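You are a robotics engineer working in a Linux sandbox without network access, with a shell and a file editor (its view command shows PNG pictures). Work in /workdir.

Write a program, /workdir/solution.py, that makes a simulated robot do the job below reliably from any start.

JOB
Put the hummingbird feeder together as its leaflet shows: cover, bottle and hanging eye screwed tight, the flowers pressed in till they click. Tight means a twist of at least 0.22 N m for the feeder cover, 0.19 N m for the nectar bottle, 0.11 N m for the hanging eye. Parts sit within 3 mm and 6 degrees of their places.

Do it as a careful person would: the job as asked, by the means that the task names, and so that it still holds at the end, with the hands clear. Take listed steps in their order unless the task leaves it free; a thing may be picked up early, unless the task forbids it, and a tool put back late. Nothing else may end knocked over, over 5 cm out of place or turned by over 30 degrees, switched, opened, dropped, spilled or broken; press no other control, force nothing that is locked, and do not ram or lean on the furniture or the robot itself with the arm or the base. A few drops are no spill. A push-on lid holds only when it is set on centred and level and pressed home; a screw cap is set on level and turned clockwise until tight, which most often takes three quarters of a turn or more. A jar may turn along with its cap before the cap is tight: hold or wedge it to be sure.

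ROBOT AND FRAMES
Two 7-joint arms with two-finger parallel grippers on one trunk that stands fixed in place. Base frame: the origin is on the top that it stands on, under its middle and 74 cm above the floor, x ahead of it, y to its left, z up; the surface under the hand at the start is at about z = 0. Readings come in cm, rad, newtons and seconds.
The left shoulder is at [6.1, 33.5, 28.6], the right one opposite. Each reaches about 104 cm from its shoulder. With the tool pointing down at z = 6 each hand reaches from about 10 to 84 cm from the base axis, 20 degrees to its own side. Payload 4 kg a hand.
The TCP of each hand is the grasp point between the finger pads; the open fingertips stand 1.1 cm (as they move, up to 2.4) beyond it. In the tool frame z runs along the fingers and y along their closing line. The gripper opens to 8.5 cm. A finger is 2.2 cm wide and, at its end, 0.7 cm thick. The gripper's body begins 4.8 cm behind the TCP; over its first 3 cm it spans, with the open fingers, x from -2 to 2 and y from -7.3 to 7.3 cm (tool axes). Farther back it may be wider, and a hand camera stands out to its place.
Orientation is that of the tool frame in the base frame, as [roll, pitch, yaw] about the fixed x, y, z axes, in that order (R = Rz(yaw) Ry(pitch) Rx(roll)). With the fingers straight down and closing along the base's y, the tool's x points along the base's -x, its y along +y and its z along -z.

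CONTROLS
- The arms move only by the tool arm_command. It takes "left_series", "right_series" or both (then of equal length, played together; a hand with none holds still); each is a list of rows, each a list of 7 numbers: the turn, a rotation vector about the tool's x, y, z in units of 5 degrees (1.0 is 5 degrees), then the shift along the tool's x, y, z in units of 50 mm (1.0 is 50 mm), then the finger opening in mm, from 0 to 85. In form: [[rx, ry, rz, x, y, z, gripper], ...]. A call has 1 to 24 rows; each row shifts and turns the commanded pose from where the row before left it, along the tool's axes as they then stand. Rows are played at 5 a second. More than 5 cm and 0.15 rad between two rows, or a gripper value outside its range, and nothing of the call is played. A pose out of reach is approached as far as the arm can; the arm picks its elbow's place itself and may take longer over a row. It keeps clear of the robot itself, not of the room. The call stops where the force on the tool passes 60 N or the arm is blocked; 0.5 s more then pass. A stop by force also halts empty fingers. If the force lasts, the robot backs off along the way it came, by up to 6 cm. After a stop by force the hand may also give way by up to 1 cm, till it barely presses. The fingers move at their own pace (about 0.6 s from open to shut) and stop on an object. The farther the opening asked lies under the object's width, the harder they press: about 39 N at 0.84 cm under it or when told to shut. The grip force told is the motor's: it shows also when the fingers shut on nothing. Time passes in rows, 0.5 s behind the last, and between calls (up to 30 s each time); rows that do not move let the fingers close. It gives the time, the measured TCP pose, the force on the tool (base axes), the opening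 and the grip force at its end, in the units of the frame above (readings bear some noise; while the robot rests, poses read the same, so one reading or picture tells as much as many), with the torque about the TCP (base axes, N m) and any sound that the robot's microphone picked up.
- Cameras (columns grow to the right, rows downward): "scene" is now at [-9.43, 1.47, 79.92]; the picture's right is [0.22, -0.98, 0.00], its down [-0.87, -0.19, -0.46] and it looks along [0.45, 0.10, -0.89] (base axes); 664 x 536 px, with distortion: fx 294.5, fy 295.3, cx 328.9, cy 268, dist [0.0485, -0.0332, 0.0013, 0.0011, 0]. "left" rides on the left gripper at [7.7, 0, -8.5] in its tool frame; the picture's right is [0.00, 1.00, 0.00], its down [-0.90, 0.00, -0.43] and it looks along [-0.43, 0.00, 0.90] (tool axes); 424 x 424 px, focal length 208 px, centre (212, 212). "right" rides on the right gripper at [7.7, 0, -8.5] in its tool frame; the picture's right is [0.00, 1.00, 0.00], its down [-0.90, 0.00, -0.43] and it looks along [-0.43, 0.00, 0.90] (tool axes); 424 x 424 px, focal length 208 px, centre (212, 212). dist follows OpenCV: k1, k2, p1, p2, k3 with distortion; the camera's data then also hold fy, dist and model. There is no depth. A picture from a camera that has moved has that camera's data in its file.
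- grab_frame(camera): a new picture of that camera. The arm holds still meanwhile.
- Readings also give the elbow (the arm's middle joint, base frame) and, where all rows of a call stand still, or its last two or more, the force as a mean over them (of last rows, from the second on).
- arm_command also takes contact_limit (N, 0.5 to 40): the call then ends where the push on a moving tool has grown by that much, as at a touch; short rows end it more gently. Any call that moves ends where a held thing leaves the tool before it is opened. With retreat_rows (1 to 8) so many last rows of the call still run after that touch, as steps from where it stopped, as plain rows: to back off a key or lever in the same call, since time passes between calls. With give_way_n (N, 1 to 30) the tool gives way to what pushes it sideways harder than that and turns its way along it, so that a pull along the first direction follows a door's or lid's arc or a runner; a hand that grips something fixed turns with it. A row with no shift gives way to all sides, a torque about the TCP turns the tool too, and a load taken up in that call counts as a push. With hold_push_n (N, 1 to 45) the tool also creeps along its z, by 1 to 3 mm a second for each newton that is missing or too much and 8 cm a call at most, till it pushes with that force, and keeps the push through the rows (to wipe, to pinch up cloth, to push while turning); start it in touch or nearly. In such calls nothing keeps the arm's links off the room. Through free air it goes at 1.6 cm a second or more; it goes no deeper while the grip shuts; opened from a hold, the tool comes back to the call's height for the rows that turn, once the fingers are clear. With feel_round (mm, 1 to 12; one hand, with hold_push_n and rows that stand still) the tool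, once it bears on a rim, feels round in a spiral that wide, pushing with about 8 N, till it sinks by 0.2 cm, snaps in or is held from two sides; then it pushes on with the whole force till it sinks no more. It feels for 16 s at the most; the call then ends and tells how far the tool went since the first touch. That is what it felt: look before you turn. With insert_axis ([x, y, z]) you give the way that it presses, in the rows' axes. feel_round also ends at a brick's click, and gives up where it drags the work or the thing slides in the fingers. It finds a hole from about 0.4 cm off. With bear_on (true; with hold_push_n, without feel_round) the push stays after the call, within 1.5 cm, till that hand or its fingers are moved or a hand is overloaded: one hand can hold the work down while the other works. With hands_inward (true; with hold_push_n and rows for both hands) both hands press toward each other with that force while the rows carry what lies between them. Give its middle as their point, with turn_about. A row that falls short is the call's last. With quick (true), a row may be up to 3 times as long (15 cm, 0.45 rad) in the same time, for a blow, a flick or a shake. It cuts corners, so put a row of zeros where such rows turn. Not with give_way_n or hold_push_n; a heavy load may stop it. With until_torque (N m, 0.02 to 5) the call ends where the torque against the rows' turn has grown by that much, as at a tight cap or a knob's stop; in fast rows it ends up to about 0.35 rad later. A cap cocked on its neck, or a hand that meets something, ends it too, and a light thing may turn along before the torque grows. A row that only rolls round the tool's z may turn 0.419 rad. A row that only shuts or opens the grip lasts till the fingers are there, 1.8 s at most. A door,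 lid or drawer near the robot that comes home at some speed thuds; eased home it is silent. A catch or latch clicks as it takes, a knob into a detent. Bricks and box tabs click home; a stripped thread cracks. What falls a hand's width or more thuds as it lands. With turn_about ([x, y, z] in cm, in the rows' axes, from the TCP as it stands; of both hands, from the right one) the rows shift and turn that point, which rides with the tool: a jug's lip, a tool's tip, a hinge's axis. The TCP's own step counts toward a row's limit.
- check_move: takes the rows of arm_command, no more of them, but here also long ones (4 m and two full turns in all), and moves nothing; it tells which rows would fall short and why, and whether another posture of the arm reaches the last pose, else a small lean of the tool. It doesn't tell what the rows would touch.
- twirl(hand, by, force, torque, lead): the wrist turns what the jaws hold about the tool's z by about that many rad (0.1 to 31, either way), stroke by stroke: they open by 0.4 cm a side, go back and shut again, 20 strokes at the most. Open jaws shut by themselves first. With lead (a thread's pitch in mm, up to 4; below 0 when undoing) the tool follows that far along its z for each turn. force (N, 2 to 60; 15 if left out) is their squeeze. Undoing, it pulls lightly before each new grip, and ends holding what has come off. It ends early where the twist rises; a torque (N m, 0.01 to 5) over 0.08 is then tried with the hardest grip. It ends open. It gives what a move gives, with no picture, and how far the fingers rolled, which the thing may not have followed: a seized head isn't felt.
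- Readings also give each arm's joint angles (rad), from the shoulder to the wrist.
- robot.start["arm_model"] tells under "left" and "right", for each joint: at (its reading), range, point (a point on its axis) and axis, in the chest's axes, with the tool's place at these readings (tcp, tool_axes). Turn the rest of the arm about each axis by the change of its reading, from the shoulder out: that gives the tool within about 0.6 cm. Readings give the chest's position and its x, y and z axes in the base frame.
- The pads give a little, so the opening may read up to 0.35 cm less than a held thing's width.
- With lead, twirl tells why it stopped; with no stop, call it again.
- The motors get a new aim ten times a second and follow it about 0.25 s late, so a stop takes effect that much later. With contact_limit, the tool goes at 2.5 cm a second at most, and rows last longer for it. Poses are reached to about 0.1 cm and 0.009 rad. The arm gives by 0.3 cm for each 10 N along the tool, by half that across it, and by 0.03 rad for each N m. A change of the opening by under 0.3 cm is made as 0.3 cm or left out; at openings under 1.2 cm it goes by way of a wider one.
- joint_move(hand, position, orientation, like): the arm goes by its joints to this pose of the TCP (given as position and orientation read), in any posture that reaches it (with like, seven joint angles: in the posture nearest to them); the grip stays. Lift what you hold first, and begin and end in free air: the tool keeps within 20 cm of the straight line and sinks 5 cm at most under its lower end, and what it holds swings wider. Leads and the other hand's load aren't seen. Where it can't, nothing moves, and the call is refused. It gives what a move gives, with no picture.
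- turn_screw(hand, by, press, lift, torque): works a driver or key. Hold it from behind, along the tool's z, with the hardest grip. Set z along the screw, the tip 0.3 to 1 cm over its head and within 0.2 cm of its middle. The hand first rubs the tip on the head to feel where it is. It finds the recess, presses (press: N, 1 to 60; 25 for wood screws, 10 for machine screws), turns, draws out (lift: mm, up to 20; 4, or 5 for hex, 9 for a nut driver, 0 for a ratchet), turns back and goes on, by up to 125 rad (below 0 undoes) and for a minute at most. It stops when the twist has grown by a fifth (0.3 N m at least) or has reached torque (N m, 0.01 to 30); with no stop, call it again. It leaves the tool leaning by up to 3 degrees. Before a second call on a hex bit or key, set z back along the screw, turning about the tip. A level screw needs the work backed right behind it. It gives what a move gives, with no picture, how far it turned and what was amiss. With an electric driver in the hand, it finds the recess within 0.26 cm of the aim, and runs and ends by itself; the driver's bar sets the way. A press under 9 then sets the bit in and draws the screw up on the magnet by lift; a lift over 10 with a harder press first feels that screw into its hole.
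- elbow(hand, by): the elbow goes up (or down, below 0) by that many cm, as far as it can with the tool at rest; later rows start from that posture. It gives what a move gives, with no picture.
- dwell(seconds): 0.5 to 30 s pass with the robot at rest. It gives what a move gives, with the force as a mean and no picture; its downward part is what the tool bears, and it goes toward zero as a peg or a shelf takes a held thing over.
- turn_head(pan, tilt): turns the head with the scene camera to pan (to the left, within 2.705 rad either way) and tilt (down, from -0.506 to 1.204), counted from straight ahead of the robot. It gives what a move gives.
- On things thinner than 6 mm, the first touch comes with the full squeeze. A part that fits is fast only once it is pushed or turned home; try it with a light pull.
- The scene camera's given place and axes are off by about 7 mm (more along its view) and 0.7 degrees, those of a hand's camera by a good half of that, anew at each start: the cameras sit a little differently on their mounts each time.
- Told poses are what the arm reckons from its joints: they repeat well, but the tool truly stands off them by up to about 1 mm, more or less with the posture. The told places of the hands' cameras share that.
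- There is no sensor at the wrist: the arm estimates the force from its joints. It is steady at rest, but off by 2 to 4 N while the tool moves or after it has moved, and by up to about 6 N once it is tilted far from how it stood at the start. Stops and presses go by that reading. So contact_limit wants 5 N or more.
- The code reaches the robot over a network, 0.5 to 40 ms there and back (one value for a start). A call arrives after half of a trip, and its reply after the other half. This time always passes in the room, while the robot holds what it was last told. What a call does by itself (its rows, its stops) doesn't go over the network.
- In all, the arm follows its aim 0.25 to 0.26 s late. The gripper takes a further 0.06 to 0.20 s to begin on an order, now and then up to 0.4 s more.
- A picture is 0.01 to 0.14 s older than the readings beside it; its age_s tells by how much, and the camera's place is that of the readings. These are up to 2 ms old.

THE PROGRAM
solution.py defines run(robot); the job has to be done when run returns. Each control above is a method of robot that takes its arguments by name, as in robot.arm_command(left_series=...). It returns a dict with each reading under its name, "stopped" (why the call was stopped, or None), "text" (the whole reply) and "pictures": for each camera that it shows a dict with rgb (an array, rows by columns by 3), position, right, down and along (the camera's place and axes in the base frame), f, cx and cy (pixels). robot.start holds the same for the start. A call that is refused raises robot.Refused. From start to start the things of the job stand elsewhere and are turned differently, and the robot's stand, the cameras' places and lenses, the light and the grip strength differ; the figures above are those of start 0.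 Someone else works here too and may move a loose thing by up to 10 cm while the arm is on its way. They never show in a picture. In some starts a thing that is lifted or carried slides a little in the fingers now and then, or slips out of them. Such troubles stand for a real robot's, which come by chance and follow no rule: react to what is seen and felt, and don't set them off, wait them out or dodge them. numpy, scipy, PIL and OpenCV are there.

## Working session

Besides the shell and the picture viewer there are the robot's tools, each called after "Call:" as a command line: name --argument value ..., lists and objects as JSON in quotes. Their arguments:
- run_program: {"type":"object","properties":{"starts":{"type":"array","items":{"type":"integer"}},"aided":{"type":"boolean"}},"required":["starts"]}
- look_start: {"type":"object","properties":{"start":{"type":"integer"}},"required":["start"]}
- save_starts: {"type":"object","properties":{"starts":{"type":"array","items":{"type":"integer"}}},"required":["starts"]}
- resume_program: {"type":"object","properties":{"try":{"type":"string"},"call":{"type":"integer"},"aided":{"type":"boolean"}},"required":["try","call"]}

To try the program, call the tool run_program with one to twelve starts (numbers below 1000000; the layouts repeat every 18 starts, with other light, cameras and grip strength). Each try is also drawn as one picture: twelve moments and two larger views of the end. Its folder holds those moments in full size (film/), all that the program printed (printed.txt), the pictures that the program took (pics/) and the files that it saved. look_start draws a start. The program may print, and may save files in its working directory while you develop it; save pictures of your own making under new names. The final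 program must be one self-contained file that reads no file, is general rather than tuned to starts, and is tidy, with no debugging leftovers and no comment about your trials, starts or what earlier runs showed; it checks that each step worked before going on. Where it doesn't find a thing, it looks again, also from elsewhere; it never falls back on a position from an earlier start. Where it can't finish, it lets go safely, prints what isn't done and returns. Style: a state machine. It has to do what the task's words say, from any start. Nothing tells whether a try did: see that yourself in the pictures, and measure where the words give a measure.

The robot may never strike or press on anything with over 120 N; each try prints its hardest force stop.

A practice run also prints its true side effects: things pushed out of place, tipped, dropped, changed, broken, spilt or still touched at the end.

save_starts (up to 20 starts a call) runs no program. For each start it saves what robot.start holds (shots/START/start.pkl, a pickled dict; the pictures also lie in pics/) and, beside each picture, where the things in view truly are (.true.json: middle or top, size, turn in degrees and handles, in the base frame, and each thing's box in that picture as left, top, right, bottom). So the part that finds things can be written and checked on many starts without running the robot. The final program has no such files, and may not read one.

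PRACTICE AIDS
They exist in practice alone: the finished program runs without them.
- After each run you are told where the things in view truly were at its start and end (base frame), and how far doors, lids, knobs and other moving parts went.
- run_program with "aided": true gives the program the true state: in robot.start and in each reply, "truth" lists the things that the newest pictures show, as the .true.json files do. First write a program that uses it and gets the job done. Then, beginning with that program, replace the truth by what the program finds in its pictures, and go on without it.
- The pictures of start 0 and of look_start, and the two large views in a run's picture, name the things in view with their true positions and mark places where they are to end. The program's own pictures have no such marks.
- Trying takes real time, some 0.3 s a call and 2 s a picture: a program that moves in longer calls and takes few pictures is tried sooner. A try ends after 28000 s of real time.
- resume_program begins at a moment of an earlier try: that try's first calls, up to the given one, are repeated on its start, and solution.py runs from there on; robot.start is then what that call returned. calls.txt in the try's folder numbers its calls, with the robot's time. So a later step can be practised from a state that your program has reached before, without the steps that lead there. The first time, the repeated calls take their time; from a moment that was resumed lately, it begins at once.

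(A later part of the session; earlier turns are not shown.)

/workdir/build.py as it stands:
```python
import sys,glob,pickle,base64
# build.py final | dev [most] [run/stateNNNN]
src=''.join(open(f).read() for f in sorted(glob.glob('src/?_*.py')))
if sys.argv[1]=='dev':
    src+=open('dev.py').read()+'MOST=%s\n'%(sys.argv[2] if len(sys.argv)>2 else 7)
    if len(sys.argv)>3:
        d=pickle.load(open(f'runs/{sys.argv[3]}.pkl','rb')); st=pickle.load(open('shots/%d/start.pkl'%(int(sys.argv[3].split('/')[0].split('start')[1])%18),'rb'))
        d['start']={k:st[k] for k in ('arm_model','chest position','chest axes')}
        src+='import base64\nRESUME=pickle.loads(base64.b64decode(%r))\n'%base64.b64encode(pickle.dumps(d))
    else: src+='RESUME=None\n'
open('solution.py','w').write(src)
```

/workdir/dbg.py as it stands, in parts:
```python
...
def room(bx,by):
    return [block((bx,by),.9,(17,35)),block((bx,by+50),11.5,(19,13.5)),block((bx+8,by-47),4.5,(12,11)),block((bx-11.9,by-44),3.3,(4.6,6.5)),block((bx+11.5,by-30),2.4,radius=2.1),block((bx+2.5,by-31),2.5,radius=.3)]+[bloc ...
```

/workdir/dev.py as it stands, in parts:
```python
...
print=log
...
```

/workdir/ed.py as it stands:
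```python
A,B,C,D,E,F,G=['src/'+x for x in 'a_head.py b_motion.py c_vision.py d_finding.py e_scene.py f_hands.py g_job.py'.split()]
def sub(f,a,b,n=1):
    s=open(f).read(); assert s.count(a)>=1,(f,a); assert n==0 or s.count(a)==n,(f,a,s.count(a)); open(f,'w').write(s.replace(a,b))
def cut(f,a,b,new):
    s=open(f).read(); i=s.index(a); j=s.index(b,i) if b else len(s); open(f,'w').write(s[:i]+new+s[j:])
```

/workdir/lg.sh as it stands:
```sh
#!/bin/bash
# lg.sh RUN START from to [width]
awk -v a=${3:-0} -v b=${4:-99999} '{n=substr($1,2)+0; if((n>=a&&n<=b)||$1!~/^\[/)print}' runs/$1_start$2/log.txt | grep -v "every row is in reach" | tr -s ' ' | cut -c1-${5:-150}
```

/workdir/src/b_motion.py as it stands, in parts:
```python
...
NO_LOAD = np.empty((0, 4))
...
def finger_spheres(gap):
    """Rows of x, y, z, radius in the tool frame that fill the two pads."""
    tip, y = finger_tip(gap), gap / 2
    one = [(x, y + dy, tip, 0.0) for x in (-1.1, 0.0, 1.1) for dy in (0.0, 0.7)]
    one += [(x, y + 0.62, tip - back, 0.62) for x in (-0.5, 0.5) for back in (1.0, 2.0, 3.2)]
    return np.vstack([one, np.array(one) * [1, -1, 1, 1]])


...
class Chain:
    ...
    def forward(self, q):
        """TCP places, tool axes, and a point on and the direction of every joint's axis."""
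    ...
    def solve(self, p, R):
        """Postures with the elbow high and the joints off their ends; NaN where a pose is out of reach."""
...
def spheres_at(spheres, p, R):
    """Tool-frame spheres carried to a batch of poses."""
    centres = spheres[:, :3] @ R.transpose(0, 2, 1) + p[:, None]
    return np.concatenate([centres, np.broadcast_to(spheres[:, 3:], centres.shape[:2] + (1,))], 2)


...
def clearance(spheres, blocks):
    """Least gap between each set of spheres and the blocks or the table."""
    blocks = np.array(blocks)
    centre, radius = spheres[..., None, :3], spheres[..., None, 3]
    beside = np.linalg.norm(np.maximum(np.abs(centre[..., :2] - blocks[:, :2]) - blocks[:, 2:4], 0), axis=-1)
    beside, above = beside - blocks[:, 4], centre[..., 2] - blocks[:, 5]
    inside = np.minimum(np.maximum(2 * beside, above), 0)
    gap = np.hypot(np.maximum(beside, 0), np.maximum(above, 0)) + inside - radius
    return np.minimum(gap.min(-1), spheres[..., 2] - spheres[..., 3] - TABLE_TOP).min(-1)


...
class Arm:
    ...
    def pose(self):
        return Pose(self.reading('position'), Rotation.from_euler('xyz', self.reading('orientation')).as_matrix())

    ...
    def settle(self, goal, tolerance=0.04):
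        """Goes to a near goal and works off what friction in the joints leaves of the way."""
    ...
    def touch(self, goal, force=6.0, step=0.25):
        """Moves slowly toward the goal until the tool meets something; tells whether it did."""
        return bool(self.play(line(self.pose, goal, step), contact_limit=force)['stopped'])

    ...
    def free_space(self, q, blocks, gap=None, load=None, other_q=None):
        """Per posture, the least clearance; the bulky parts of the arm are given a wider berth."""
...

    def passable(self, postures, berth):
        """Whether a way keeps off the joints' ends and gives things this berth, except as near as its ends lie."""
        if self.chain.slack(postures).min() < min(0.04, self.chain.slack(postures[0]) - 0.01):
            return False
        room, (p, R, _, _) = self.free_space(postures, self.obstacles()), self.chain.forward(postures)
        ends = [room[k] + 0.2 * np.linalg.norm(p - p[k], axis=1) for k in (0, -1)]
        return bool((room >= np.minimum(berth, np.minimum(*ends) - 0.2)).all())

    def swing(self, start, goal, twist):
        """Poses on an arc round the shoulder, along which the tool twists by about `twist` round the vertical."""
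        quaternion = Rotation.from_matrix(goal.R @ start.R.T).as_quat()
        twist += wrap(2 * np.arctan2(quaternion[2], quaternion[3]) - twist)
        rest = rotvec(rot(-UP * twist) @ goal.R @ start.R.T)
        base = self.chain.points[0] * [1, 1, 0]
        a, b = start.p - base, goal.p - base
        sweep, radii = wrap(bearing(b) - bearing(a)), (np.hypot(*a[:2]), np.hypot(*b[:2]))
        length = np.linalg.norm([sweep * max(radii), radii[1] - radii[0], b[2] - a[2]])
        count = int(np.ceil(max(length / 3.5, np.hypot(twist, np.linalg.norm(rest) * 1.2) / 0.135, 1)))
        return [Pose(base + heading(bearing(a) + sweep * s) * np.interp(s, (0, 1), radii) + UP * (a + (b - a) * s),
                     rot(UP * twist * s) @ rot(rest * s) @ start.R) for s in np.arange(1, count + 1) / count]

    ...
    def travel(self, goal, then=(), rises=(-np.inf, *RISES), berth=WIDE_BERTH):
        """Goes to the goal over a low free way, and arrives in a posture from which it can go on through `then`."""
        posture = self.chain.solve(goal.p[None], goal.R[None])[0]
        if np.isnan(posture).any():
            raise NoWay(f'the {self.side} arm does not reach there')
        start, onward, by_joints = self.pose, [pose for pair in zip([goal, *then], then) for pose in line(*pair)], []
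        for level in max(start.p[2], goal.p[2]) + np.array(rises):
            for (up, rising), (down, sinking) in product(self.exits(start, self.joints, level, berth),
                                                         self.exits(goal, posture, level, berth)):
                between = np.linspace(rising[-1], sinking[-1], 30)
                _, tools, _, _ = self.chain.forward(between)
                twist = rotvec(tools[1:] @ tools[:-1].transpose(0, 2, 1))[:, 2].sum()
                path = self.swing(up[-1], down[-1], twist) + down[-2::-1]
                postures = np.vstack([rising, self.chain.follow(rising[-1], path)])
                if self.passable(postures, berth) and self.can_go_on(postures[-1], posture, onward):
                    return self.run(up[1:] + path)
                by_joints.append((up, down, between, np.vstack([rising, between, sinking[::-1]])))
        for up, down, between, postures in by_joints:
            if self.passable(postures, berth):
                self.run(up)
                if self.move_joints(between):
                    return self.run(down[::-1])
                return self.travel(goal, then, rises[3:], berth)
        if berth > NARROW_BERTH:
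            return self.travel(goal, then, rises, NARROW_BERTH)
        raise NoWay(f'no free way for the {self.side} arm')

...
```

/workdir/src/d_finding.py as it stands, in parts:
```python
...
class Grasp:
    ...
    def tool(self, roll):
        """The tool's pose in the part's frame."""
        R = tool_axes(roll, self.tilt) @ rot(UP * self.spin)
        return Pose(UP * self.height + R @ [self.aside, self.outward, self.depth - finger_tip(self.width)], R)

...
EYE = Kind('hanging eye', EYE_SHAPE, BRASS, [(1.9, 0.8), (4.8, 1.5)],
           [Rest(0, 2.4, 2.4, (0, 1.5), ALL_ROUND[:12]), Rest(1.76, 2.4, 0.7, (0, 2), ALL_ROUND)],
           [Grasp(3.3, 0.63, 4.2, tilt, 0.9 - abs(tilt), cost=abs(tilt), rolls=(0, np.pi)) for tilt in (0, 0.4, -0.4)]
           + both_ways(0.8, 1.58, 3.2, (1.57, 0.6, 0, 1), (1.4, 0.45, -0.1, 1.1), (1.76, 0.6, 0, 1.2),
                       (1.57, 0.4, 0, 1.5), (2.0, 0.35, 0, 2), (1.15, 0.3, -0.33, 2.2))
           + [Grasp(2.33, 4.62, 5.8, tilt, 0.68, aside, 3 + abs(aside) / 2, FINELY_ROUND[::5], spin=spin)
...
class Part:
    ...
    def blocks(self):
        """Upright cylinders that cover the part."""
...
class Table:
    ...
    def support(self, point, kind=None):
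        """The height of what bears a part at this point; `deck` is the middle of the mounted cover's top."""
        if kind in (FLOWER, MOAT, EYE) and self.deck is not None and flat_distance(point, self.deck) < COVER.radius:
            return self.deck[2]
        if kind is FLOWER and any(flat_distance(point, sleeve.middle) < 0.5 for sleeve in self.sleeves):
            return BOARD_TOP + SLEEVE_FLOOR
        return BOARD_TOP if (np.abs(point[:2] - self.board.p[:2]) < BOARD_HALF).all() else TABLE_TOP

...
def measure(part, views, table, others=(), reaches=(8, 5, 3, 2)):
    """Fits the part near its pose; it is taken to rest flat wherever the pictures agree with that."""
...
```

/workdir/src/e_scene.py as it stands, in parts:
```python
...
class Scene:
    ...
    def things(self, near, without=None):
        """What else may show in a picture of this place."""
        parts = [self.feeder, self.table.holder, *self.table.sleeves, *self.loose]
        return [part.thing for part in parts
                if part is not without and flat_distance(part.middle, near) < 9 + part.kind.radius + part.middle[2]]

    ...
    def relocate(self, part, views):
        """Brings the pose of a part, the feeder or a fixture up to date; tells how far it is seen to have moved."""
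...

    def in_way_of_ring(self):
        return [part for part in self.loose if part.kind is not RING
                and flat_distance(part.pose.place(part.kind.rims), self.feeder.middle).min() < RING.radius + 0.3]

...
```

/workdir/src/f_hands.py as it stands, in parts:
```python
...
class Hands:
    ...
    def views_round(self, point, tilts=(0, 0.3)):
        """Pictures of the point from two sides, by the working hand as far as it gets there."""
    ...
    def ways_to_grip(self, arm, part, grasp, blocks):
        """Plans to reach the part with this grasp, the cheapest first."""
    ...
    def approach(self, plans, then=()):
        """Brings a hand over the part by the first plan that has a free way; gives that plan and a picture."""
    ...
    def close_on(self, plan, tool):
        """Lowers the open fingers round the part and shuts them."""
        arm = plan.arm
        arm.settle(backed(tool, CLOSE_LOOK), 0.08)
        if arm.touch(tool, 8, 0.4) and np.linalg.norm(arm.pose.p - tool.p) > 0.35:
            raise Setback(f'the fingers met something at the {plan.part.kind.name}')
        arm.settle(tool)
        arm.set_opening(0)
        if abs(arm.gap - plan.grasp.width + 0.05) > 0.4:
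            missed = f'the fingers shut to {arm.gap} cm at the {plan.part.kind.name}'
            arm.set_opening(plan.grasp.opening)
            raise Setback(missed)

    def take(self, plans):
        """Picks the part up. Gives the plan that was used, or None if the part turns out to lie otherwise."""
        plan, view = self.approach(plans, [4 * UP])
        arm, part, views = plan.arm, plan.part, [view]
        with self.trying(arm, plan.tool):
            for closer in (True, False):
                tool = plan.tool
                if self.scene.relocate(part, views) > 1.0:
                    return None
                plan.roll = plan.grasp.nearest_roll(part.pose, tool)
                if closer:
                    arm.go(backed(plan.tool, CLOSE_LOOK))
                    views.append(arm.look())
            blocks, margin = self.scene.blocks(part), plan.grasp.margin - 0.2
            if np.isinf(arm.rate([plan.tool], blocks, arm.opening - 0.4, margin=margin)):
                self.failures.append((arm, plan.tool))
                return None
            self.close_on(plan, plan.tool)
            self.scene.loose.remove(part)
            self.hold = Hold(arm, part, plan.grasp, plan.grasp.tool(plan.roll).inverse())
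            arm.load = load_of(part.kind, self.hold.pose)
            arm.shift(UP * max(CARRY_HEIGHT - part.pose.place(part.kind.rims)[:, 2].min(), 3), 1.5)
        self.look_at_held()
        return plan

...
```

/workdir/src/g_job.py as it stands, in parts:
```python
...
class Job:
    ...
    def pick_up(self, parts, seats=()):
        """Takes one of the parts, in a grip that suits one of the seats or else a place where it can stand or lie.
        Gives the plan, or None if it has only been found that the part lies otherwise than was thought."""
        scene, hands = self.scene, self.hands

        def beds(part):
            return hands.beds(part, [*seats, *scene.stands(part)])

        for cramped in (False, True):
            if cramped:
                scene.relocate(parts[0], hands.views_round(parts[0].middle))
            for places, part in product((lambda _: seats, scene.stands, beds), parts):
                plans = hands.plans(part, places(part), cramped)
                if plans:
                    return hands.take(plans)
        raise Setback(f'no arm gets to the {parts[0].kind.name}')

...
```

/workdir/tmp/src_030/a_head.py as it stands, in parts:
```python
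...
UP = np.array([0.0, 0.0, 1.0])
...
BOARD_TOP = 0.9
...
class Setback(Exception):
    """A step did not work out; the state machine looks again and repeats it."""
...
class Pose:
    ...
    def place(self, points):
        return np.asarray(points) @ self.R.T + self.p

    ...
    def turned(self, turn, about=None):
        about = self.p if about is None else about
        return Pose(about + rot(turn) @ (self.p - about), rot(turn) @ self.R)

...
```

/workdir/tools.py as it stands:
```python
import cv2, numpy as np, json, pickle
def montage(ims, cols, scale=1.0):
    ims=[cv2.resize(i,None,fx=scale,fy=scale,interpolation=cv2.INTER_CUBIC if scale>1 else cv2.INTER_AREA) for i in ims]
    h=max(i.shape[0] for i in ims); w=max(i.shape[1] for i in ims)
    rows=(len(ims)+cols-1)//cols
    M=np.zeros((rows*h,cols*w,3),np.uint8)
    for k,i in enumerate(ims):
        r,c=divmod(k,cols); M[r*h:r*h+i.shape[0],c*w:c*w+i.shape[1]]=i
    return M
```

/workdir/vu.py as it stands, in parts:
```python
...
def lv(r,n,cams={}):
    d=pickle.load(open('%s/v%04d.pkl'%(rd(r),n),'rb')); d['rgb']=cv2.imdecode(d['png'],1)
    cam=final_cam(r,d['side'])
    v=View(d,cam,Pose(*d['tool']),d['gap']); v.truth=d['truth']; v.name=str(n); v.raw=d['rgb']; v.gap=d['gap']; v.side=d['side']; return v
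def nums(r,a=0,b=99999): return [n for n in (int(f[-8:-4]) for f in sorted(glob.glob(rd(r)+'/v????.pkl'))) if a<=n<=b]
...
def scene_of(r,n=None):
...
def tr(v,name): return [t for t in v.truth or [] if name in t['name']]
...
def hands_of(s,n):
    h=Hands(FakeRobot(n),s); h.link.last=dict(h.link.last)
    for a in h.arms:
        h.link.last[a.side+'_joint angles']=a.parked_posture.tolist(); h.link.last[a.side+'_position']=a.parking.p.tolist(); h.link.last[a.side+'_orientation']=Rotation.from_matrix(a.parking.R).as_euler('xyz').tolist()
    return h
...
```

```bash
cd /workdir && cat > u31.py <<'EOF'
from vu import *
for r,n0,ns,lay in (('031_start65',564,(569,571,576,580,582,639,641,646,650,652),11),('031_start59',603,(607,614,616),5)):
    s=scene_of(r,n0); eye=[p for p in s.loose if p.kind is EYE][0]
    vs=[lv(r,n) for n in ns if n in nums(r)]
    for k in range(2): m=measure(eye,vs,s.table,s.things(eye.middle,eye)); eye.pose=m.pose
    print(r,eye.middle,np.degrees(eye.pose.lean),eye.pose.axis,eye.pose.R[:,0],m.score,tr(vs[0],'eye')[0]['centre'])
    h=hands_of(s,lay)
    for cramped in (False,True):
        for g in EYE.grasps:
            g=g.cramped if cramped else g
            for arm in h.arms:
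                ps=h.ways_to_grip(arm,eye,g,s.blocks(eye))
                if ps:
                    p=ps[0]; q=arm.chain.solve(p.tool.p[None],p.tool.R[None])
                    f=clearance(spheres_at(finger_spheres(g.opening),p.tool.p[None],p.tool.R[None]),s.blocks(eye))
                    print('  ',cramped,arm.side,'h',g.height,'tilt',g.tilt,'d',g.depth,'as',g.aside,'spin',g.spin,'cost %.2f'%p.cost,p.tool.axis,'fingers',f,'room',arm.free_space(q,s.blocks(eye),g.opening,NO_LOAD,arm.other.parked_posture))
EOF
python3 u31.py
```

```text
031_start65 [ 48.83 -26.34   0.88] 88.59359587376268 [-0.1  -0.99  0.02] [ 0.86 -0.1  -0.51] 0.5552376695719161 [48.8, -26.3, 0.9]
   True right h 0.8 tilt 1.57 d 0.6 as 0 spin 0.0 cost 2.89 [-0.1  -0.01 -1.  ] fingers [-0.09] room [-0.09]
   True right h 0.8 tilt -1.57 d 0.6 as 0 spin 0.0 cost 2.97 [-0.1  -0.01 -1.  ] fingers [-0.09] room [-0.09]
   True right h 0.8 tilt 1.4 d 0.45 as -0.1 spin 0.0 cost 2.87 [-0.08  0.15 -0.98] fingers [0.] room [0.]
   True right h 0.8 tilt -1.4 d 0.45 as 0.1 spin 0.0 cost 2.97 [-0.08  0.15 -0.98] fingers [0.] room [0.]
   True left h 0.8 tilt 1.76 d 0.6 as 0 spin 0.0 cost 3.37 [-0.12 -0.2  -0.97] fingers [-0.19] room [-0.19]
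   True right h 0.8 tilt 1.76 d 0.6 as 0 spin 0.0 cost 3.30 [-0.12 -0.2  -0.97] fingers [-0.19] room [-0.19]
   True left h 0.8 tilt 1.57 d 0.4 as 0 spin 0.0 cost 3.84 [-0.01 -0.02 -1.  ] fingers [-0.05] room [-0.05]
   True right h 0.8 tilt 1.57 d 0.4 as 0 spin 0.0 cost 3.21 [-0.1  -0.01 -1.  ] fingers [0.] room [0.]
   True left h 0.8 tilt -1.57 d 0.4 as 0 spin 0.0 cost 3.98 [-0.01 -0.02 -1.  ] fingers [-0.05] room [-0.05]
   True right h 0.8 tilt -1.57 d 0.4 as 0 spin 0.0 cost 3.29 [-0.01 -0.02 -1.  ] fingers [-0.05] room [-0.05]
   True right h 0.8 tilt 1.15 d 0.3 as -0.33 spin 0.0 cost 3.88 [ 0.03  0.38 -0.92] fingers [-0.06] room [-0.06]
   True right h 0.8 tilt -1.15 d 0.3 as 0.33 spin 0.0 cost 4.00 [-0.05  0.39 -0.92] fingers [0.] room [0.]
   True left h 2.33 tilt 1.5 d 0.68 as 0 spin 1.57 cost 4.64 [ 0.25  0.02 -0.97] fingers [-0.07] room [-0.07]
   True right h 2.33 tilt 1.5 d 0.68 as 0 spin 1.57 cost 4.92 [-0.09  0.06 -0.99] fingers [0.] room [-0.04]
   True left h 2.33 tilt 1.5 d 0.68 as 0 spin -1.57 cost 4.74 [ 0.25  0.02 -0.97] fingers [-0.07] room [-0.07]
   True right h 2.33 tilt 1.5 d 0.68 as 0 spin -1.57 cost 4.68 [-0.09  0.06 -0.99] fingers [0.] room [-0.03]
   True left h 2.33 tilt 1.5 d 0.68 as 0.4 spin 1.57 cost 5.46 [ 0.17  0.03 -0.99] fingers [-0.16] room [-0.16]
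   True right h 2.33 tilt 1.5 d 0.68 as 0.4 spin 1.57 cost 5.05 [-0.09  0.06 -0.99] fingers [-0.] room [-0.]
   True left h 2.33 tilt 1.5 d 0.68 as 0.4 spin -1.57 cost 4.74 [ 0.34  0.01 -0.94] fingers [-0.] room [-0.]
   True right h 2.33 tilt 1.5 d 0.68 as 0.4 spin -1.57 cost 4.97 [-0.09  0.06 -0.99] fingers [0.] room [-0.09]
   True left h 2.33 tilt 1.5 d 0.68 as -0.4 spin 1.57 cost 4.64 [ 0.34  0.01 -0.94] fingers [-0.] room [-0.]
   True right h 2.33 tilt 1.5 d 0.68 as -0.4 spin 1.57 cost 5.22 [-0.    0.05 -1.  ] fingers [0.] room [-0.03]
   True left h 2.33 tilt 1.5 d 0.68 as -0.4 spin -1.57 cost 5.56 [ 0.17  0.03 -0.99] fingers [-0.16] room [-0.16]
   True right h 2.33 tilt 1.5 d 0.68 as -0.4 spin -1.57 cost 4.77 [-0.18  0.07 -0.98] fingers [0.] room [-0.01]
   True left h 2.33 tilt 1.5 d 0.68 as 0.8 spin 1.57 cost 6.24 [ 0.08  0.04 -1.  ] fingers [-0.13] room [-0.13]
   True right h 2.33 tilt 1.5 d 0.68 as 0.8 spin 1.57 cost 5.26 [-0.09  0.06 -0.99] fingers [-0.01] room [-0.01]
   True left h 2.33 tilt 1.5 d 0.68 as 0.8 spin -1.57 cost 4.79 [ 0.34  0.01 -0.94] fingers [0.13] room [0.07]
   True right h 2.33 tilt 1.5 d 0.68 as 0.8 spin -1.57 cost 5.27 [-0.09  0.06 -0.99] fingers [0.01] room [-0.15]
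   True left h 2.33 tilt 1.5 d 0.68 as -0.8 spin 1.57 cost 4.69 [ 0.34  0.01 -0.94] fingers [0.13] room [0.08]
   True right h 2.33 tilt 1.5 d 0.68 as -0.8 spin 1.57 cost 5.46 [-0.    0.05 -1.  ] fingers [0.17] room [-0.06]
   True left h 2.33 tilt 1.5 d 0.68 as -0.8 spin -1.57 cost 6.34 [ 0.08  0.04 -1.  ] fingers [-0.14] room [-0.14]
   True right h 2.33 tilt 1.5 d 0.68 as -0.8 spin -1.57 cost 4.94 [-0.26  0.07 -0.96] fingers [0.] room [0.]
031_start59 [ 48.78 -18.73   1.18] 79.82435956644638 [-0.93  0.31  0.18] [-0.34 -0.94 -0.1 ] 0.4952691948387834 [48.8, -18.6, 1.1]
   True right h 0.8 tilt 1.4 d 0.45 as -0.1 spin 0.0 cost 3.71 [ 0.06  0.18 -0.98] fingers [0.12] room [0.12]
   True right h 0.8 tilt -1.4 d 0.45 as 0.1 spin 0.0 cost 3.73 [ 0.06  0.18 -0.98] fingers [0.12] room [0.12]
   True right h 0.8 tilt 1.57 d 0.4 as 0 spin 0.0 cost 3.88 [-0.1   0.24 -0.97] fingers [-0.01] room [-0.01]
   True right h 0.8 tilt -1.57 d 0.4 as 0 spin 0.0 cost 3.75 [-0.1   0.24 -0.97] fingers [-0.01] room [-0.01]
   True left h 0.8 tilt 1.15 d 0.3 as -0.33 spin 0.0 cost 4.35 [ 0.29  0.09 -0.95] fingers [0.1] room [-0.06]
   True left h 0.8 tilt -1.15 d 0.3 as 0.33 spin 0.0 cost 4.52 [ 0.29  0.09 -0.95] fingers [0.1] room [-0.06]
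   True right h 2.33 tilt 1.5 d 0.68 as 0 spin 1.57 cost 5.01 [-0.04  0.21 -0.98] fingers [0.] room [0.]
   True right h 2.33 tilt 1.5 d 0.68 as 0 spin -1.57 cost 4.98 [-0.04  0.21 -0.98] fingers [0.] room [0.]
   True right h 2.33 tilt 1.5 d 0.68 as 0.4 spin 1.57 cost 5.22 [-0.04  0.21 -0.98] fingers [0.] room [-0.01]
   True right h 2.33 tilt 1.5 d 0.68 as 0.4 spin -1.57 cost 5.21 [-0.04  0.21 -0.98] fingers [-0.01] room [-0.01]
   True right h 2.33 tilt 1.5 d 0.68 as -0.4 spin 1.57 cost 5.23 [-0.04  0.21 -0.98] fingers [-0.01] room [-0.01]
   True right h 2.33 tilt 1.5 d 0.68 as -0.4 spin -1.57 cost 5.17 [-0.04  0.21 -0.98] fingers [0.] room [0.]
   True right h 2.33 tilt 1.5 d 0.68 as 0.8 spin 1.57 cost 5.52 [-0.01  0.29 -0.96] fingers [0.] room [0.]
   True right h 2.33 tilt 1.5 d 0.68 as 0.8 spin -1.57 cost 5.28 [-0.07  0.13 -0.99] fingers [0.] room [0.]
   True right h 2.33 tilt 1.5 d 0.68 as -0.8 spin 1.57 cost 5.60 [-0.04  0.21 -0.98] fingers [-0.08] room [-0.08]
   True right h 2.33 tilt 1.5 d 0.68 as -0.8 spin -1.57 cost 5.27 [ 0.12  0.58 -0.81] fingers [0.] room [0.]
```

```bash
cd /workdir && cat > e.py <<'EOF'
from ed import *
sub(B,'''    beside = np.linalg.norm(np.maximum(np.abs(centre[..., :2] - blocks[:, :2]) - blocks[:, 2:4], 0), axis=-1)
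    beside, above = beside - blocks[:, 4], centre[..., 2] - blocks[:, 5]
''','''    outside = np.abs(centre[..., :2] - blocks[:, :2]) - blocks[:, 2:4]
    beside = np.linalg.norm(np.maximum(outside, 0), axis=-1) + np.minimum(outside.max(-1), 0) - blocks[:, 4]
    above = centre[..., 2] - blocks[:, 5]
''')
sub(F,'''    def take(self, plans):
        """Picks the part up. Gives the plan that was used, or None if the part turns out to lie otherwise."""
        plan, view = self.approach(plans, [4 * UP])
        arm, part, views = plan.arm, plan.part, [view]
''','''    def take(self, plans, views=()):
        """Picks the part up. Gives the plan that was used, or None if the part turns out to lie otherwise."""
        plan, view = self.approach(plans, [4 * UP])
        arm, part, views = plan.arm, plan.part, [*views, view]
''')
cut(G,'''        for cramped in (False, True):''','''        raise Setback(f'no arm gets to the {parts[0]''','''        def goals(part):
            return seats if scene.shows_well(part) else ()

        for cramped in (False, True):
            views = hands.views_round(parts[0].middle) if cramped else []
            scene.relocate(parts[0], views)
            for places, part in product((goals, scene.stands, beds), parts):
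                plans = hands.plans(part, places(part), cramped)
                if plans:
                    return hands.take(plans, views)
''')
sub(E,'''    def in_way_of_ring(self):''','''    def shows_well(self, part):
        """Whether the part is seen as exactly as its seat demands; brass stands out only against the board."""
        ends = part.pose.place([0 * UP, part.kind.length * UP])
        return part.kind is not EYE or all(self.table.support(end, EYE) == BOARD_TOP for end in ends)

    def in_way_of_ring(self):''')
EOF
python3 e.py; python3 u31.py; cat nw.py
```

```text
031_start65 [ 48.83 -26.34   0.88] 88.59359587376268 [-0.1  -0.99  0.02] [ 0.86 -0.1  -0.51] 0.5552376695719161 [48.8, -26.3, 0.9]
   True right h 0.8 tilt 1.57 d 0.4 as 0 spin 0.0 cost 4.14 [-0.27  0.01 -0.96] fingers [-0.12] room [-0.12]
   True left h 2.33 tilt 1.5 d 0.68 as 0.4 spin -1.57 cost 4.74 [ 0.34  0.01 -0.94] fingers [-0.] room [-0.]
   True right h 2.33 tilt 1.5 d 0.68 as 0.4 spin -1.57 cost 6.05 [ 0.49 -0.   -0.87] fingers [-0.06] room [-0.11]
   True left h 2.33 tilt 1.5 d 0.68 as -0.4 spin 1.57 cost 4.64 [ 0.34  0.01 -0.94] fingers [-0.] room [-0.]
   True right h 2.33 tilt 1.5 d 0.68 as -0.4 spin 1.57 cost 6.00 [ 0.49 -0.   -0.87] fingers [-0.06] room [-0.11]
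   True left h 2.33 tilt 1.5 d 0.68 as 0.8 spin -1.57 cost 4.79 [ 0.34  0.01 -0.94] fingers [0.13] room [0.07]
   True right h 2.33 tilt 1.5 d 0.68 as 0.8 spin -1.57 cost 5.27 [-0.09  0.06 -0.99] fingers [0.01] room [-0.15]
   True left h 2.33 tilt 1.5 d 0.68 as -0.8 spin 1.57 cost 4.69 [ 0.34  0.01 -0.94] fingers [0.13] room [0.08]
   True right h 2.33 tilt 1.5 d 0.68 as -0.8 spin 1.57 cost 5.46 [-0.    0.05 -1.  ] fingers [0.17] room [-0.06]
031_start59 [ 48.78 -18.73   1.18] 79.82435956644638 [-0.93  0.31  0.18] [-0.34 -0.94 -0.1 ] 0.4952691948387834 [48.8, -18.6, 1.1]
   True right h 0.8 tilt 1.4 d 0.45 as -0.1 spin 0.0 cost 3.71 [ 0.06  0.18 -0.98] fingers [0.12] room [0.12]
   True right h 0.8 tilt -1.4 d 0.45 as 0.1 spin 0.0 cost 3.73 [ 0.06  0.18 -0.98] fingers [0.12] room [0.12]
   True right h 0.8 tilt 1.57 d 0.4 as 0 spin 0.0 cost 3.88 [-0.1   0.24 -0.97] fingers [-0.01] room [-0.01]
   True right h 0.8 tilt -1.57 d 0.4 as 0 spin 0.0 cost 3.75 [-0.1   0.24 -0.97] fingers [-0.01] room [-0.01]
   True left h 0.8 tilt 1.15 d 0.3 as -0.33 spin 0.0 cost 4.35 [ 0.29  0.09 -0.95] fingers [0.1] room [-0.06]
   True left h 0.8 tilt -1.15 d 0.3 as 0.33 spin 0.0 cost 4.52 [ 0.29  0.09 -0.95] fingers [0.1] room [-0.06]
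   True right h 2.33 tilt 1.5 d 0.68 as 0 spin 1.57 cost 5.35 [-0.04  0.21 -0.98] fingers [-0.17] room [-0.17]
   True right h 2.33 tilt 1.5 d 0.68 as 0 spin -1.57 cost 5.32 [-0.04  0.21 -0.98] fingers [-0.17] room [-0.17]
   True right h 2.33 tilt 1.5 d 0.68 as 0.4 spin 1.57 cost 5.38 [-0.04  0.21 -0.98] fingers [-0.1] room [-0.1]
   True right h 2.33 tilt 1.5 d 0.68 as 0.4 spin -1.57 cost 5.32 [-0.07  0.13 -0.99] fingers [-0.13] room [-0.13]
   True right h 2.33 tilt 1.5 d 0.68 as -0.4 spin -1.57 cost 5.36 [-0.04  0.21 -0.98] fingers [-0.09] room [-0.09]
   True right h 2.33 tilt 1.5 d 0.68 as 0.8 spin 1.57 cost 5.59 [-0.01  0.29 -0.96] fingers [-0.03] room [-0.03]
   True right h 2.33 tilt 1.5 d 0.68 as 0.8 spin -1.57 cost 5.61 [-0.07  0.13 -0.99] fingers [-0.17] room [-0.17]
   True right h 2.33 tilt 1.5 d 0.68 as -0.8 spin -1.57 cost 5.30 [ 0.12  0.58 -0.81] fingers [-0.01] room [-0.01]
# replay a NoWay: python3 nw.py run call
from vu import *
r,n=sys.argv[1],int(sys.argv[2]); d=pickle.load(open(f'runs/{r}/noway{n:04d}.pkl','rb'))
s=scene_of(r,n); h=hands_of(s,int(r.split('start')[1])); h.link.last=d['last']; a=h.arms[d['side']=='right']; a.obstacles=lambda:d['blocks']; a.load=d['load']; a.opening=d['opening']
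goal=Pose(*d['goal']); print('q',a.joints,'slack',a.chain.slack(a.joints),'room',a.free_space(a.joints,d['blocks']),'other',a.other.pose.p,'R',a.pose.R[:,0],a.pose.axis)
post=a.chain.solve(goal.p[None],goal.R[None])[0]; print('goal q',post,'room',a.free_space(post,d['blocks']))
op=Arm.passable
def pas(self,P):
    ok=op(self,P)
    if not ok:
        room=self.free_space(P,self.obstacles()); sl=self.chain.slack(P); p=self.chain.forward(np.nan_to_num(P))[0]
        print('  fail n',len(P),'slack %.2f@%d'%(sl.min(),sl.argmin()),'room %.2f@%d'%(room.min(),room.argmin()),p[room.argmin()],'ends',room[[0,-1]])
    return ok
Arm.passable=pas
oc=Arm.can_go_on
def cg(self,q,best,on):
    ok=oc(self,q,best,on); print('  can_go_on',ok,q-best); return ok
Arm.can_go_on=cg
a.run=lambda path:print('RUN',len(path)); a.move_joints=lambda g:print('JOINTS') or True
od=is_direct
def is_direct(pl):
    ok=od(pl); st=np.linspace(pl[0],pl[-1],len(pl)); ok or print('  not direct',np.linalg.norm(pl[:,None]-st,axis=-1).min(1).max().round(1),(pl[:,2].min()-st[:,2].min()).round(1)); return ok
import vu; vu.is_direct=is_direct
try: a.travel(goal,[Pose(*x) for x in d['then']])
except NoWay: print('NOWAY')
```

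```bash
cd /workdir && cat > e.py <<'EOF'
from ed import *
sub(F,'''        if arm.touch(tool, 8, 0.4) and np.linalg.norm(arm.pose.p - tool.p) > 0.35:
            raise Setback(f'the fingers met something at the {plan.part.kind.name}')
        arm.settle(tool)
''','''        if not arm.touch(tool, 8, 0.4):
            arm.settle(tool)
        elif np.linalg.norm(arm.pose.p - tool.p) > 0.35:
            self.failures += [(either, tool.turned(tool.axis * turn)) for either in self.arms for turn in (0, np.pi)]
            raise Setback(f'the fingers met something at the {plan.part.kind.name}')
''')
EOF
python3 e.py; sed -i 's/^def pas(self,P):/def pas(self,P,b):/; s/ok=op(self,P)$/ok=op(self,P,b)/; s/    if not ok:$/    if not ok and b<1:/' nw.py; python3 nw.py 031_start59 380 | cut -c1-120 | awk '{k=$0; if(!(k in s)){s[k]=1; print}}' | head -40
```

```text
q [ 1.06  0.81 -0.38  1.46  0.22  0.91  0.07] slack 0.661 room [4.16] other [23.01 57.97 32.16] R [0.04 1.   0.03] [-0.0
goal q [ 1.31  0.94  0.    2.03  0.   -0.93  0.  ] room [3.7]
  fail n 11 slack -0.21@5 room 3.18@7 [22.   28.1   8.68] ends [4.16 3.29]
  fail n 15 slack -0.24@6 room -1.46@10 [25.68 40.53 10.76] ends [4.16 2.36]
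  fail n 13 slack -0.23@5 room 3.44@10 [21.96 26.65 11.44] ends [4.16 3.69]
  fail n 14 slack -0.24@5 room 3.06@10 [21.28 24.11 11.76] ends [4.16 3.7 ]
  fail n 15 slack -0.19@10 room 2.77@14 [23.35 31.84  8.76] ends [4.16 2.77]
  fail n 19 slack -0.16@10 room -1.46@14 [25.68 40.53 10.76] ends [4.16 1.83]
  fail n 17 slack -0.16@10 room 2.88@14 [21.96 26.65 11.44] ends [4.16 3.19]
  fail n 18 slack -0.14@9 room 3.06@14 [21.28 24.11 11.76] ends [4.16 3.41]
  fail n 13 slack -0.15@8 room 3.51@12 [23.35 31.84  8.76] ends [4.16 3.51]
  fail n 17 slack -0.20@8 room -1.46@12 [25.68 40.53 10.76] ends [4.16 2.46]
  fail n 15 slack -0.15@7 room 3.50@12 [21.96 26.65 11.44] ends [4.16 3.7 ]
  fail n 16 slack -0.17@7 room 3.06@12 [21.28 24.11 11.76] ends [4.16 3.7 ]
  fail n 17 slack -0.23@12 room 2.35@16 [23.35 31.84  8.76] ends [4.16 2.35]
  fail n 21 slack -0.21@13 room -1.46@16 [25.68 40.53 10.76] ends [4.16 1.44]
  fail n 19 slack -0.24@12 room 2.42@16 [21.96 26.65 11.44] ends [4.16 2.75]
  fail n 20 slack -0.21@12 room 2.68@16 [21.28 24.11 11.76] ends [4.16 3.  ]
  fail n 12 slack -0.21@6 room 3.26@8 [22.   28.1   8.76] ends [4.16 3.29]
  fail n 16 slack -0.24@7 room -1.46@11 [25.68 40.53 10.76] ends [4.16 2.36]
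  fail n 14 slack -0.23@6 room 3.44@11 [21.96 26.65 11.44] ends [4.16 3.69]
  fail n 15 slack -0.25@6 room 3.06@11 [21.28 24.11 11.76] ends [4.16 3.7 ]
  fail n 6 slack 0.38@5 room -1.46@4 [25.68 40.53 10.76] ends [ 3.7  -1.45]
  fail n 14 slack -0.17@8 room 2.96@12 [23.35 31.84 11.76] ends [4.16 3.23]
  fail n 16 slack -0.18@7 room 3.45@12 [21.96 26.65 11.76] ends [4.16 3.7 ]
  fail n 16 slack -0.21@7 room 3.06@12 [21.28 24.11 11.76] ends [4.16 3.7 ]
  fail n 17 slack -0.25@11 room 2.35@15 [23.35 31.84 11.76] ends [4.16 2.63]
  fail n 19 slack -0.18@11 room 2.86@15 [21.96 26.65 11.76] ends [4.16 3.18]
  fail n 19 slack -0.15@11 room 3.06@15 [21.28 24.11 11.76] ends [4.16 3.41]
  fail n 14 slack -0.20@8 room 3.19@12 [23.35 31.84 11.76] ends [4.16 3.43]
  fail n 16 slack -0.14@7 room 3.50@12 [21.96 26.65 11.76] ends [4.16 3.7 ]
  fail n 18 slack -0.19@12 room 1.93@16 [23.35 31.84 11.76] ends [4.16 2.21]
  fail n 20 slack -0.25@12 room 2.40@16 [21.96 26.65 11.76] ends [4.16 2.73]
  fail n 7 slack 0.30@6 room -1.46@4 [25.68 40.53 10.76] ends [3.7  1.41]
  fail n 17 slack -0.22@9 room 2.79@14 [23.35 31.84 13.43] ends [4.16 3.12]
  fail n 18 slack -0.23@9 room 3.31@13 [21.96 26.65 15.76] ends [4.16 3.7 ]
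  fail n 19 slack -0.20@9 room 3.06@13 [21.28 24.11 15.76] ends [4.16 3.7 ]
  fail n 20 slack -0.15@12 room 2.09@17 [23.35 31.84 13.43] ends [4.16 2.39]
  fail n 21 slack -0.21@12 room 2.78@18 [21.96 26.65 11.44] ends [4.16 3.1 ]
  fail n 22 slack -0.24@12 room 3.06@16 [21.28 24.11 15.76] ends [4.16 3.41]
```

```bash
cd /workdir && cat > e.py <<'EOF'
from ed import *
cut(B,'''    def passable(self, postures, berth):''','''    def swing(''','''    def is_clear(self, postures, berth):
        """Whether a way gives things this berth, except as near as its ends lie."""
        room, (p, _, _, _) = self.free_space(postures, self.obstacles()), self.chain.forward(postures)
        ends = [room[k] + 0.2 * np.linalg.norm(p - p[k], axis=1) for k in (0, -1)]
        return bool((room >= np.minimum(berth, np.minimum(*ends) - 0.2)).all())

    def passable(self, postures, berth):
        """Whether a way is clear and the joints have slack all along it."""
        slack = self.chain.slack(postures)
        return slack.min() >= min(0.04, slack[0] - 0.01) and self.is_clear(postures, berth)

''')
sub(B,'''        for up, down, between, postures in by_joints:
            if self.passable(postures, berth):''','''        for up, down, between, postures in by_joints:
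            if self.is_clear(postures, berth):''')
EOF
python3 e.py; python3 nw.py 031_start59 380 | tail -2; ls runs/03[01]*/noway* runs/029*/noway* | wc -l; python3 build.py dev 4 031_start65/state0564
```

```text
JOINTS
RUN 2
10
```

Call:
resume_program --try "031_start65" --call 564 --aided true

```text
start 65: the program ran to its end; ended at 1280 s after 162 calls; force stops 0; side effects: none; picture: runs/035_start65/film.png
truly, at the start (base frame, cm): perch ring middle [37.5, 29.5, 1.4], turned -90.0 degrees; ant moat middle [33.9, -17.2, 2.0], turned -90.0 degrees; feeder cover middle [22.5, -16.6, 2.6], turned -82.0 degrees; feeding flower middle [14.4, 9.1, 2.1], turned 167.0 degrees; feeding flower middle [15.7, 32.5, 2.1], turned 131.0 degrees; feeding flower middle [15.5, -4.9, 2.1], turned -60.0 degrees; feeding flower middle [12.2, 25.8, 1.2], turned -89.0 degrees; feeding flower middle [18.9, 39.3, 2.1], turned 133.0 degrees; nectar bottle middle [46.3, -18.8, 3.7], turned 74.0 degrees; hanging eye middle [48.8, -26.3, 0.9], turned -9.0 degrees; orange t-shirt middle [36.9, 53.2, 3.8], its own corners (two of the hem, then the upper outer ends) [[35.4, 51.2, 0.5], [36.2, 56.3, 0.6], [33.4, 61.6, 0.5], [42.0, 48.6, 0.5]], the middle of its top edge [36.5, 55.8, 7.4], 18% lying open; hummingbird feeder leaflet middle [58.3, 6.0, 13.3], turned -90.0 degrees; teal board middle [30.9, 6.0, 1.3], turned -90.0 degrees; nectar basin middle [26.4, 8.5, 2.6], turned -90.0 degrees; wash basket middle [31.9, 54.0, 2.8], turned -90.0 degrees
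truly, at the end (base frame, cm): perch ring middle [26.8, 9.3, 2.0], turned 164.0 degrees; ant moat middle [26.8, 9.3, 19.1], turned -89.0 degrees; feeder cover middle [26.7, 9.3, 5.0], turned -86.0 degrees; feeding flower middle [30.0, 12.1, 4.7], turned 134.0 degrees; feeding flower middle [30.4, 7.0, 4.7], turned 132.0 degrees; feeding flower middle [25.1, 13.3, 4.7], turned -64.0 degrees; feeding flower middle [25.7, 5.2, 4.7], turned 103.0 degrees; feeding flower middle [22.4, 9.1, 4.7], turned -179.0 degrees; nectar bottle middle [26.7, 9.3, 13.1], turned 82.0 degrees; hanging eye middle [26.7, 9.3, 22.6], turned -177.0 degrees; dryer ball middle [19.7, 49.5, 3.2], turned -90.0 degrees; orange t-shirt middle [36.9, 53.2, 3.8], its own corners (two of the hem, then the upper outer ends) [[35.4, 51.2, 0.5], [36.2, 56.3, 0.6], [33.4, 61.6, 0.5], [42.0, 48.6, 0.5]], the middle of its top edge [36.5, 55.8, 7.4], 18% lying open; wash basket middle [31.9, 54.0, 2.8], turned -90.0 degrees; folded teal t-shirt middle [39.0, -41.3, 3.1], turned -89.0 degrees; wooden tray middle [19.0, -38.0, 1.6], turned -90.0 degrees; folded blue t-shirt middle [38.8, -41.0, 1.0], turned -91.0 degrees
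[726 1280s] the feeder is put together
```

```bash
cd /workdir; ./lg.sh 035 65 564 640 170 | head -40; python3 build.py dev 5
```

```text
[564 955s] step: look the table over
[564 955s] step: set the hanging eye on
[564 955s] seen eye [ 48.78 -26.18 0.98] lean 98 moved 0.00 score 0.54
[568 981s] plan right hanging eye tilt 1.76 h 0.80 cost 3.31 tool z [-0.23 -0.06 -0.97] to spot
[568 981s] seen eye [ 48.75 -26.15 0.7 ] lean 101 ERR [-0.05 0.15 -0.2 ] t88 moved 0.57 score 0.59
[570 983s] seen eye [ 48.77 -26.17 0.7 ] lean 101 ERR [-0.03 0.13 -0.2 ] t88 moved 0.03 score 0.46
[579 992s] gap 1.56
[581 994s] held eye [ 48.75 -26.17 6.8 ] lean 95 ERR [ 0.05 0.23 -0.2 ] t88 ch [-0.02 0.02 0.43] 6.8d TRUE [1.82 0.04 2.12]
[587 1007s] lowered [-0.25] at [-0.02 -0.04 -0.25] tool z [-0.03 0.11 -0.99]
[589 1009s] seen eye [37. 27.97 1.57] lean 101 ERR [ 0.1 0.27 -0.03] t101 moved 0.00 score 0.00
[593 1020s] plan right hanging eye tilt -1.57 h 0.80 cost 3.04 tool z [-0.14 0.16 -0.98] to feeder
[593 1020s] seen eye [36.84 27.78 1.6 ] lean 101 ERR [-0.06 0.08 -0. ] t101 moved 0.26 score 0.76
[595 1021s] seen eye [36.82 27.78 1.59] lean 101 ERR [-0.08 0.08 -0.01] t101 moved 0.07 score 0.80
[602 1028s] gap 1.60
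[604 1029s] held eye [36.76 27.73 7. ] lean 100 ERR [-0.04 0.03 -0. ] t101 ch [-0.04 0.02 0. ] 1.1d TRUE [-1.67 0.04 2. ]
[610 1042s] held eye [23.78 11.94 28.37] lean 0 ERR [-0.12 0.04 -0.03] t1 ch [ 0.01 -0.02 -0.02] 0.4d TRUE [-1.66 -0.08 1.89]
[610 1042s] seen feeder [26.75 9.04 2.58] lean 0 ERR [ 0.15 -0.06 -0.02] t0 moved 0.10 score 0.63
[612 1044s] held eye [26.81 9.01 25.41] lean 0 ERR [-0.09 0.01 0.01] t1 ch [-0. -0.01 -0.01] 0.2d TRUE [-1.62 -0.09 1.92]
[612 1044s] seen feeder [26.69 9.05 2.61] lean 0 ERR [ 0.09 -0.05 0.01] t0 moved 0.08 score 0.63
[619 1051s] lowered [-0.03] at [-0.06 -0.02 -0.03] tool z [-0.5 0.87 -0.02]
[621 1053s] step: screw the hanging eye tight
[624 1058s] plan right hanging eye tilt 0.00 h 3.30 cost 0.09 tool z [-0. -0. -1.] to
[624 1058s] seen feeder [26.81 9.23 2.61] lean 0 ERR [0.11 0.23 0.01] t0 moved 0.16 score 0.70
[626 1060s] seen feeder [26.79 9.22 2.61] lean 0 ERR [0.09 0.22 0.01] t0 moved 0.02 score 0.72
[626 1060s] on feeder eye [26.72 9.22 23.24] lean 0 ERR [0.02 0.12 0.04] t0 share 0.71
[631 1066s] gap 0.65
[633 1072s] push 8.00 rows 10 d [ 0. -0.03 0. ] F [-2.6 -3.9 8.8] Tz -0.13 
[639 1088s] push 8.00 rows 11 d [ 0. -0.15 -0.05] F [-1.8 -0.2 0.8] Tz -0.06 stopped in row 11 (right hand)
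```

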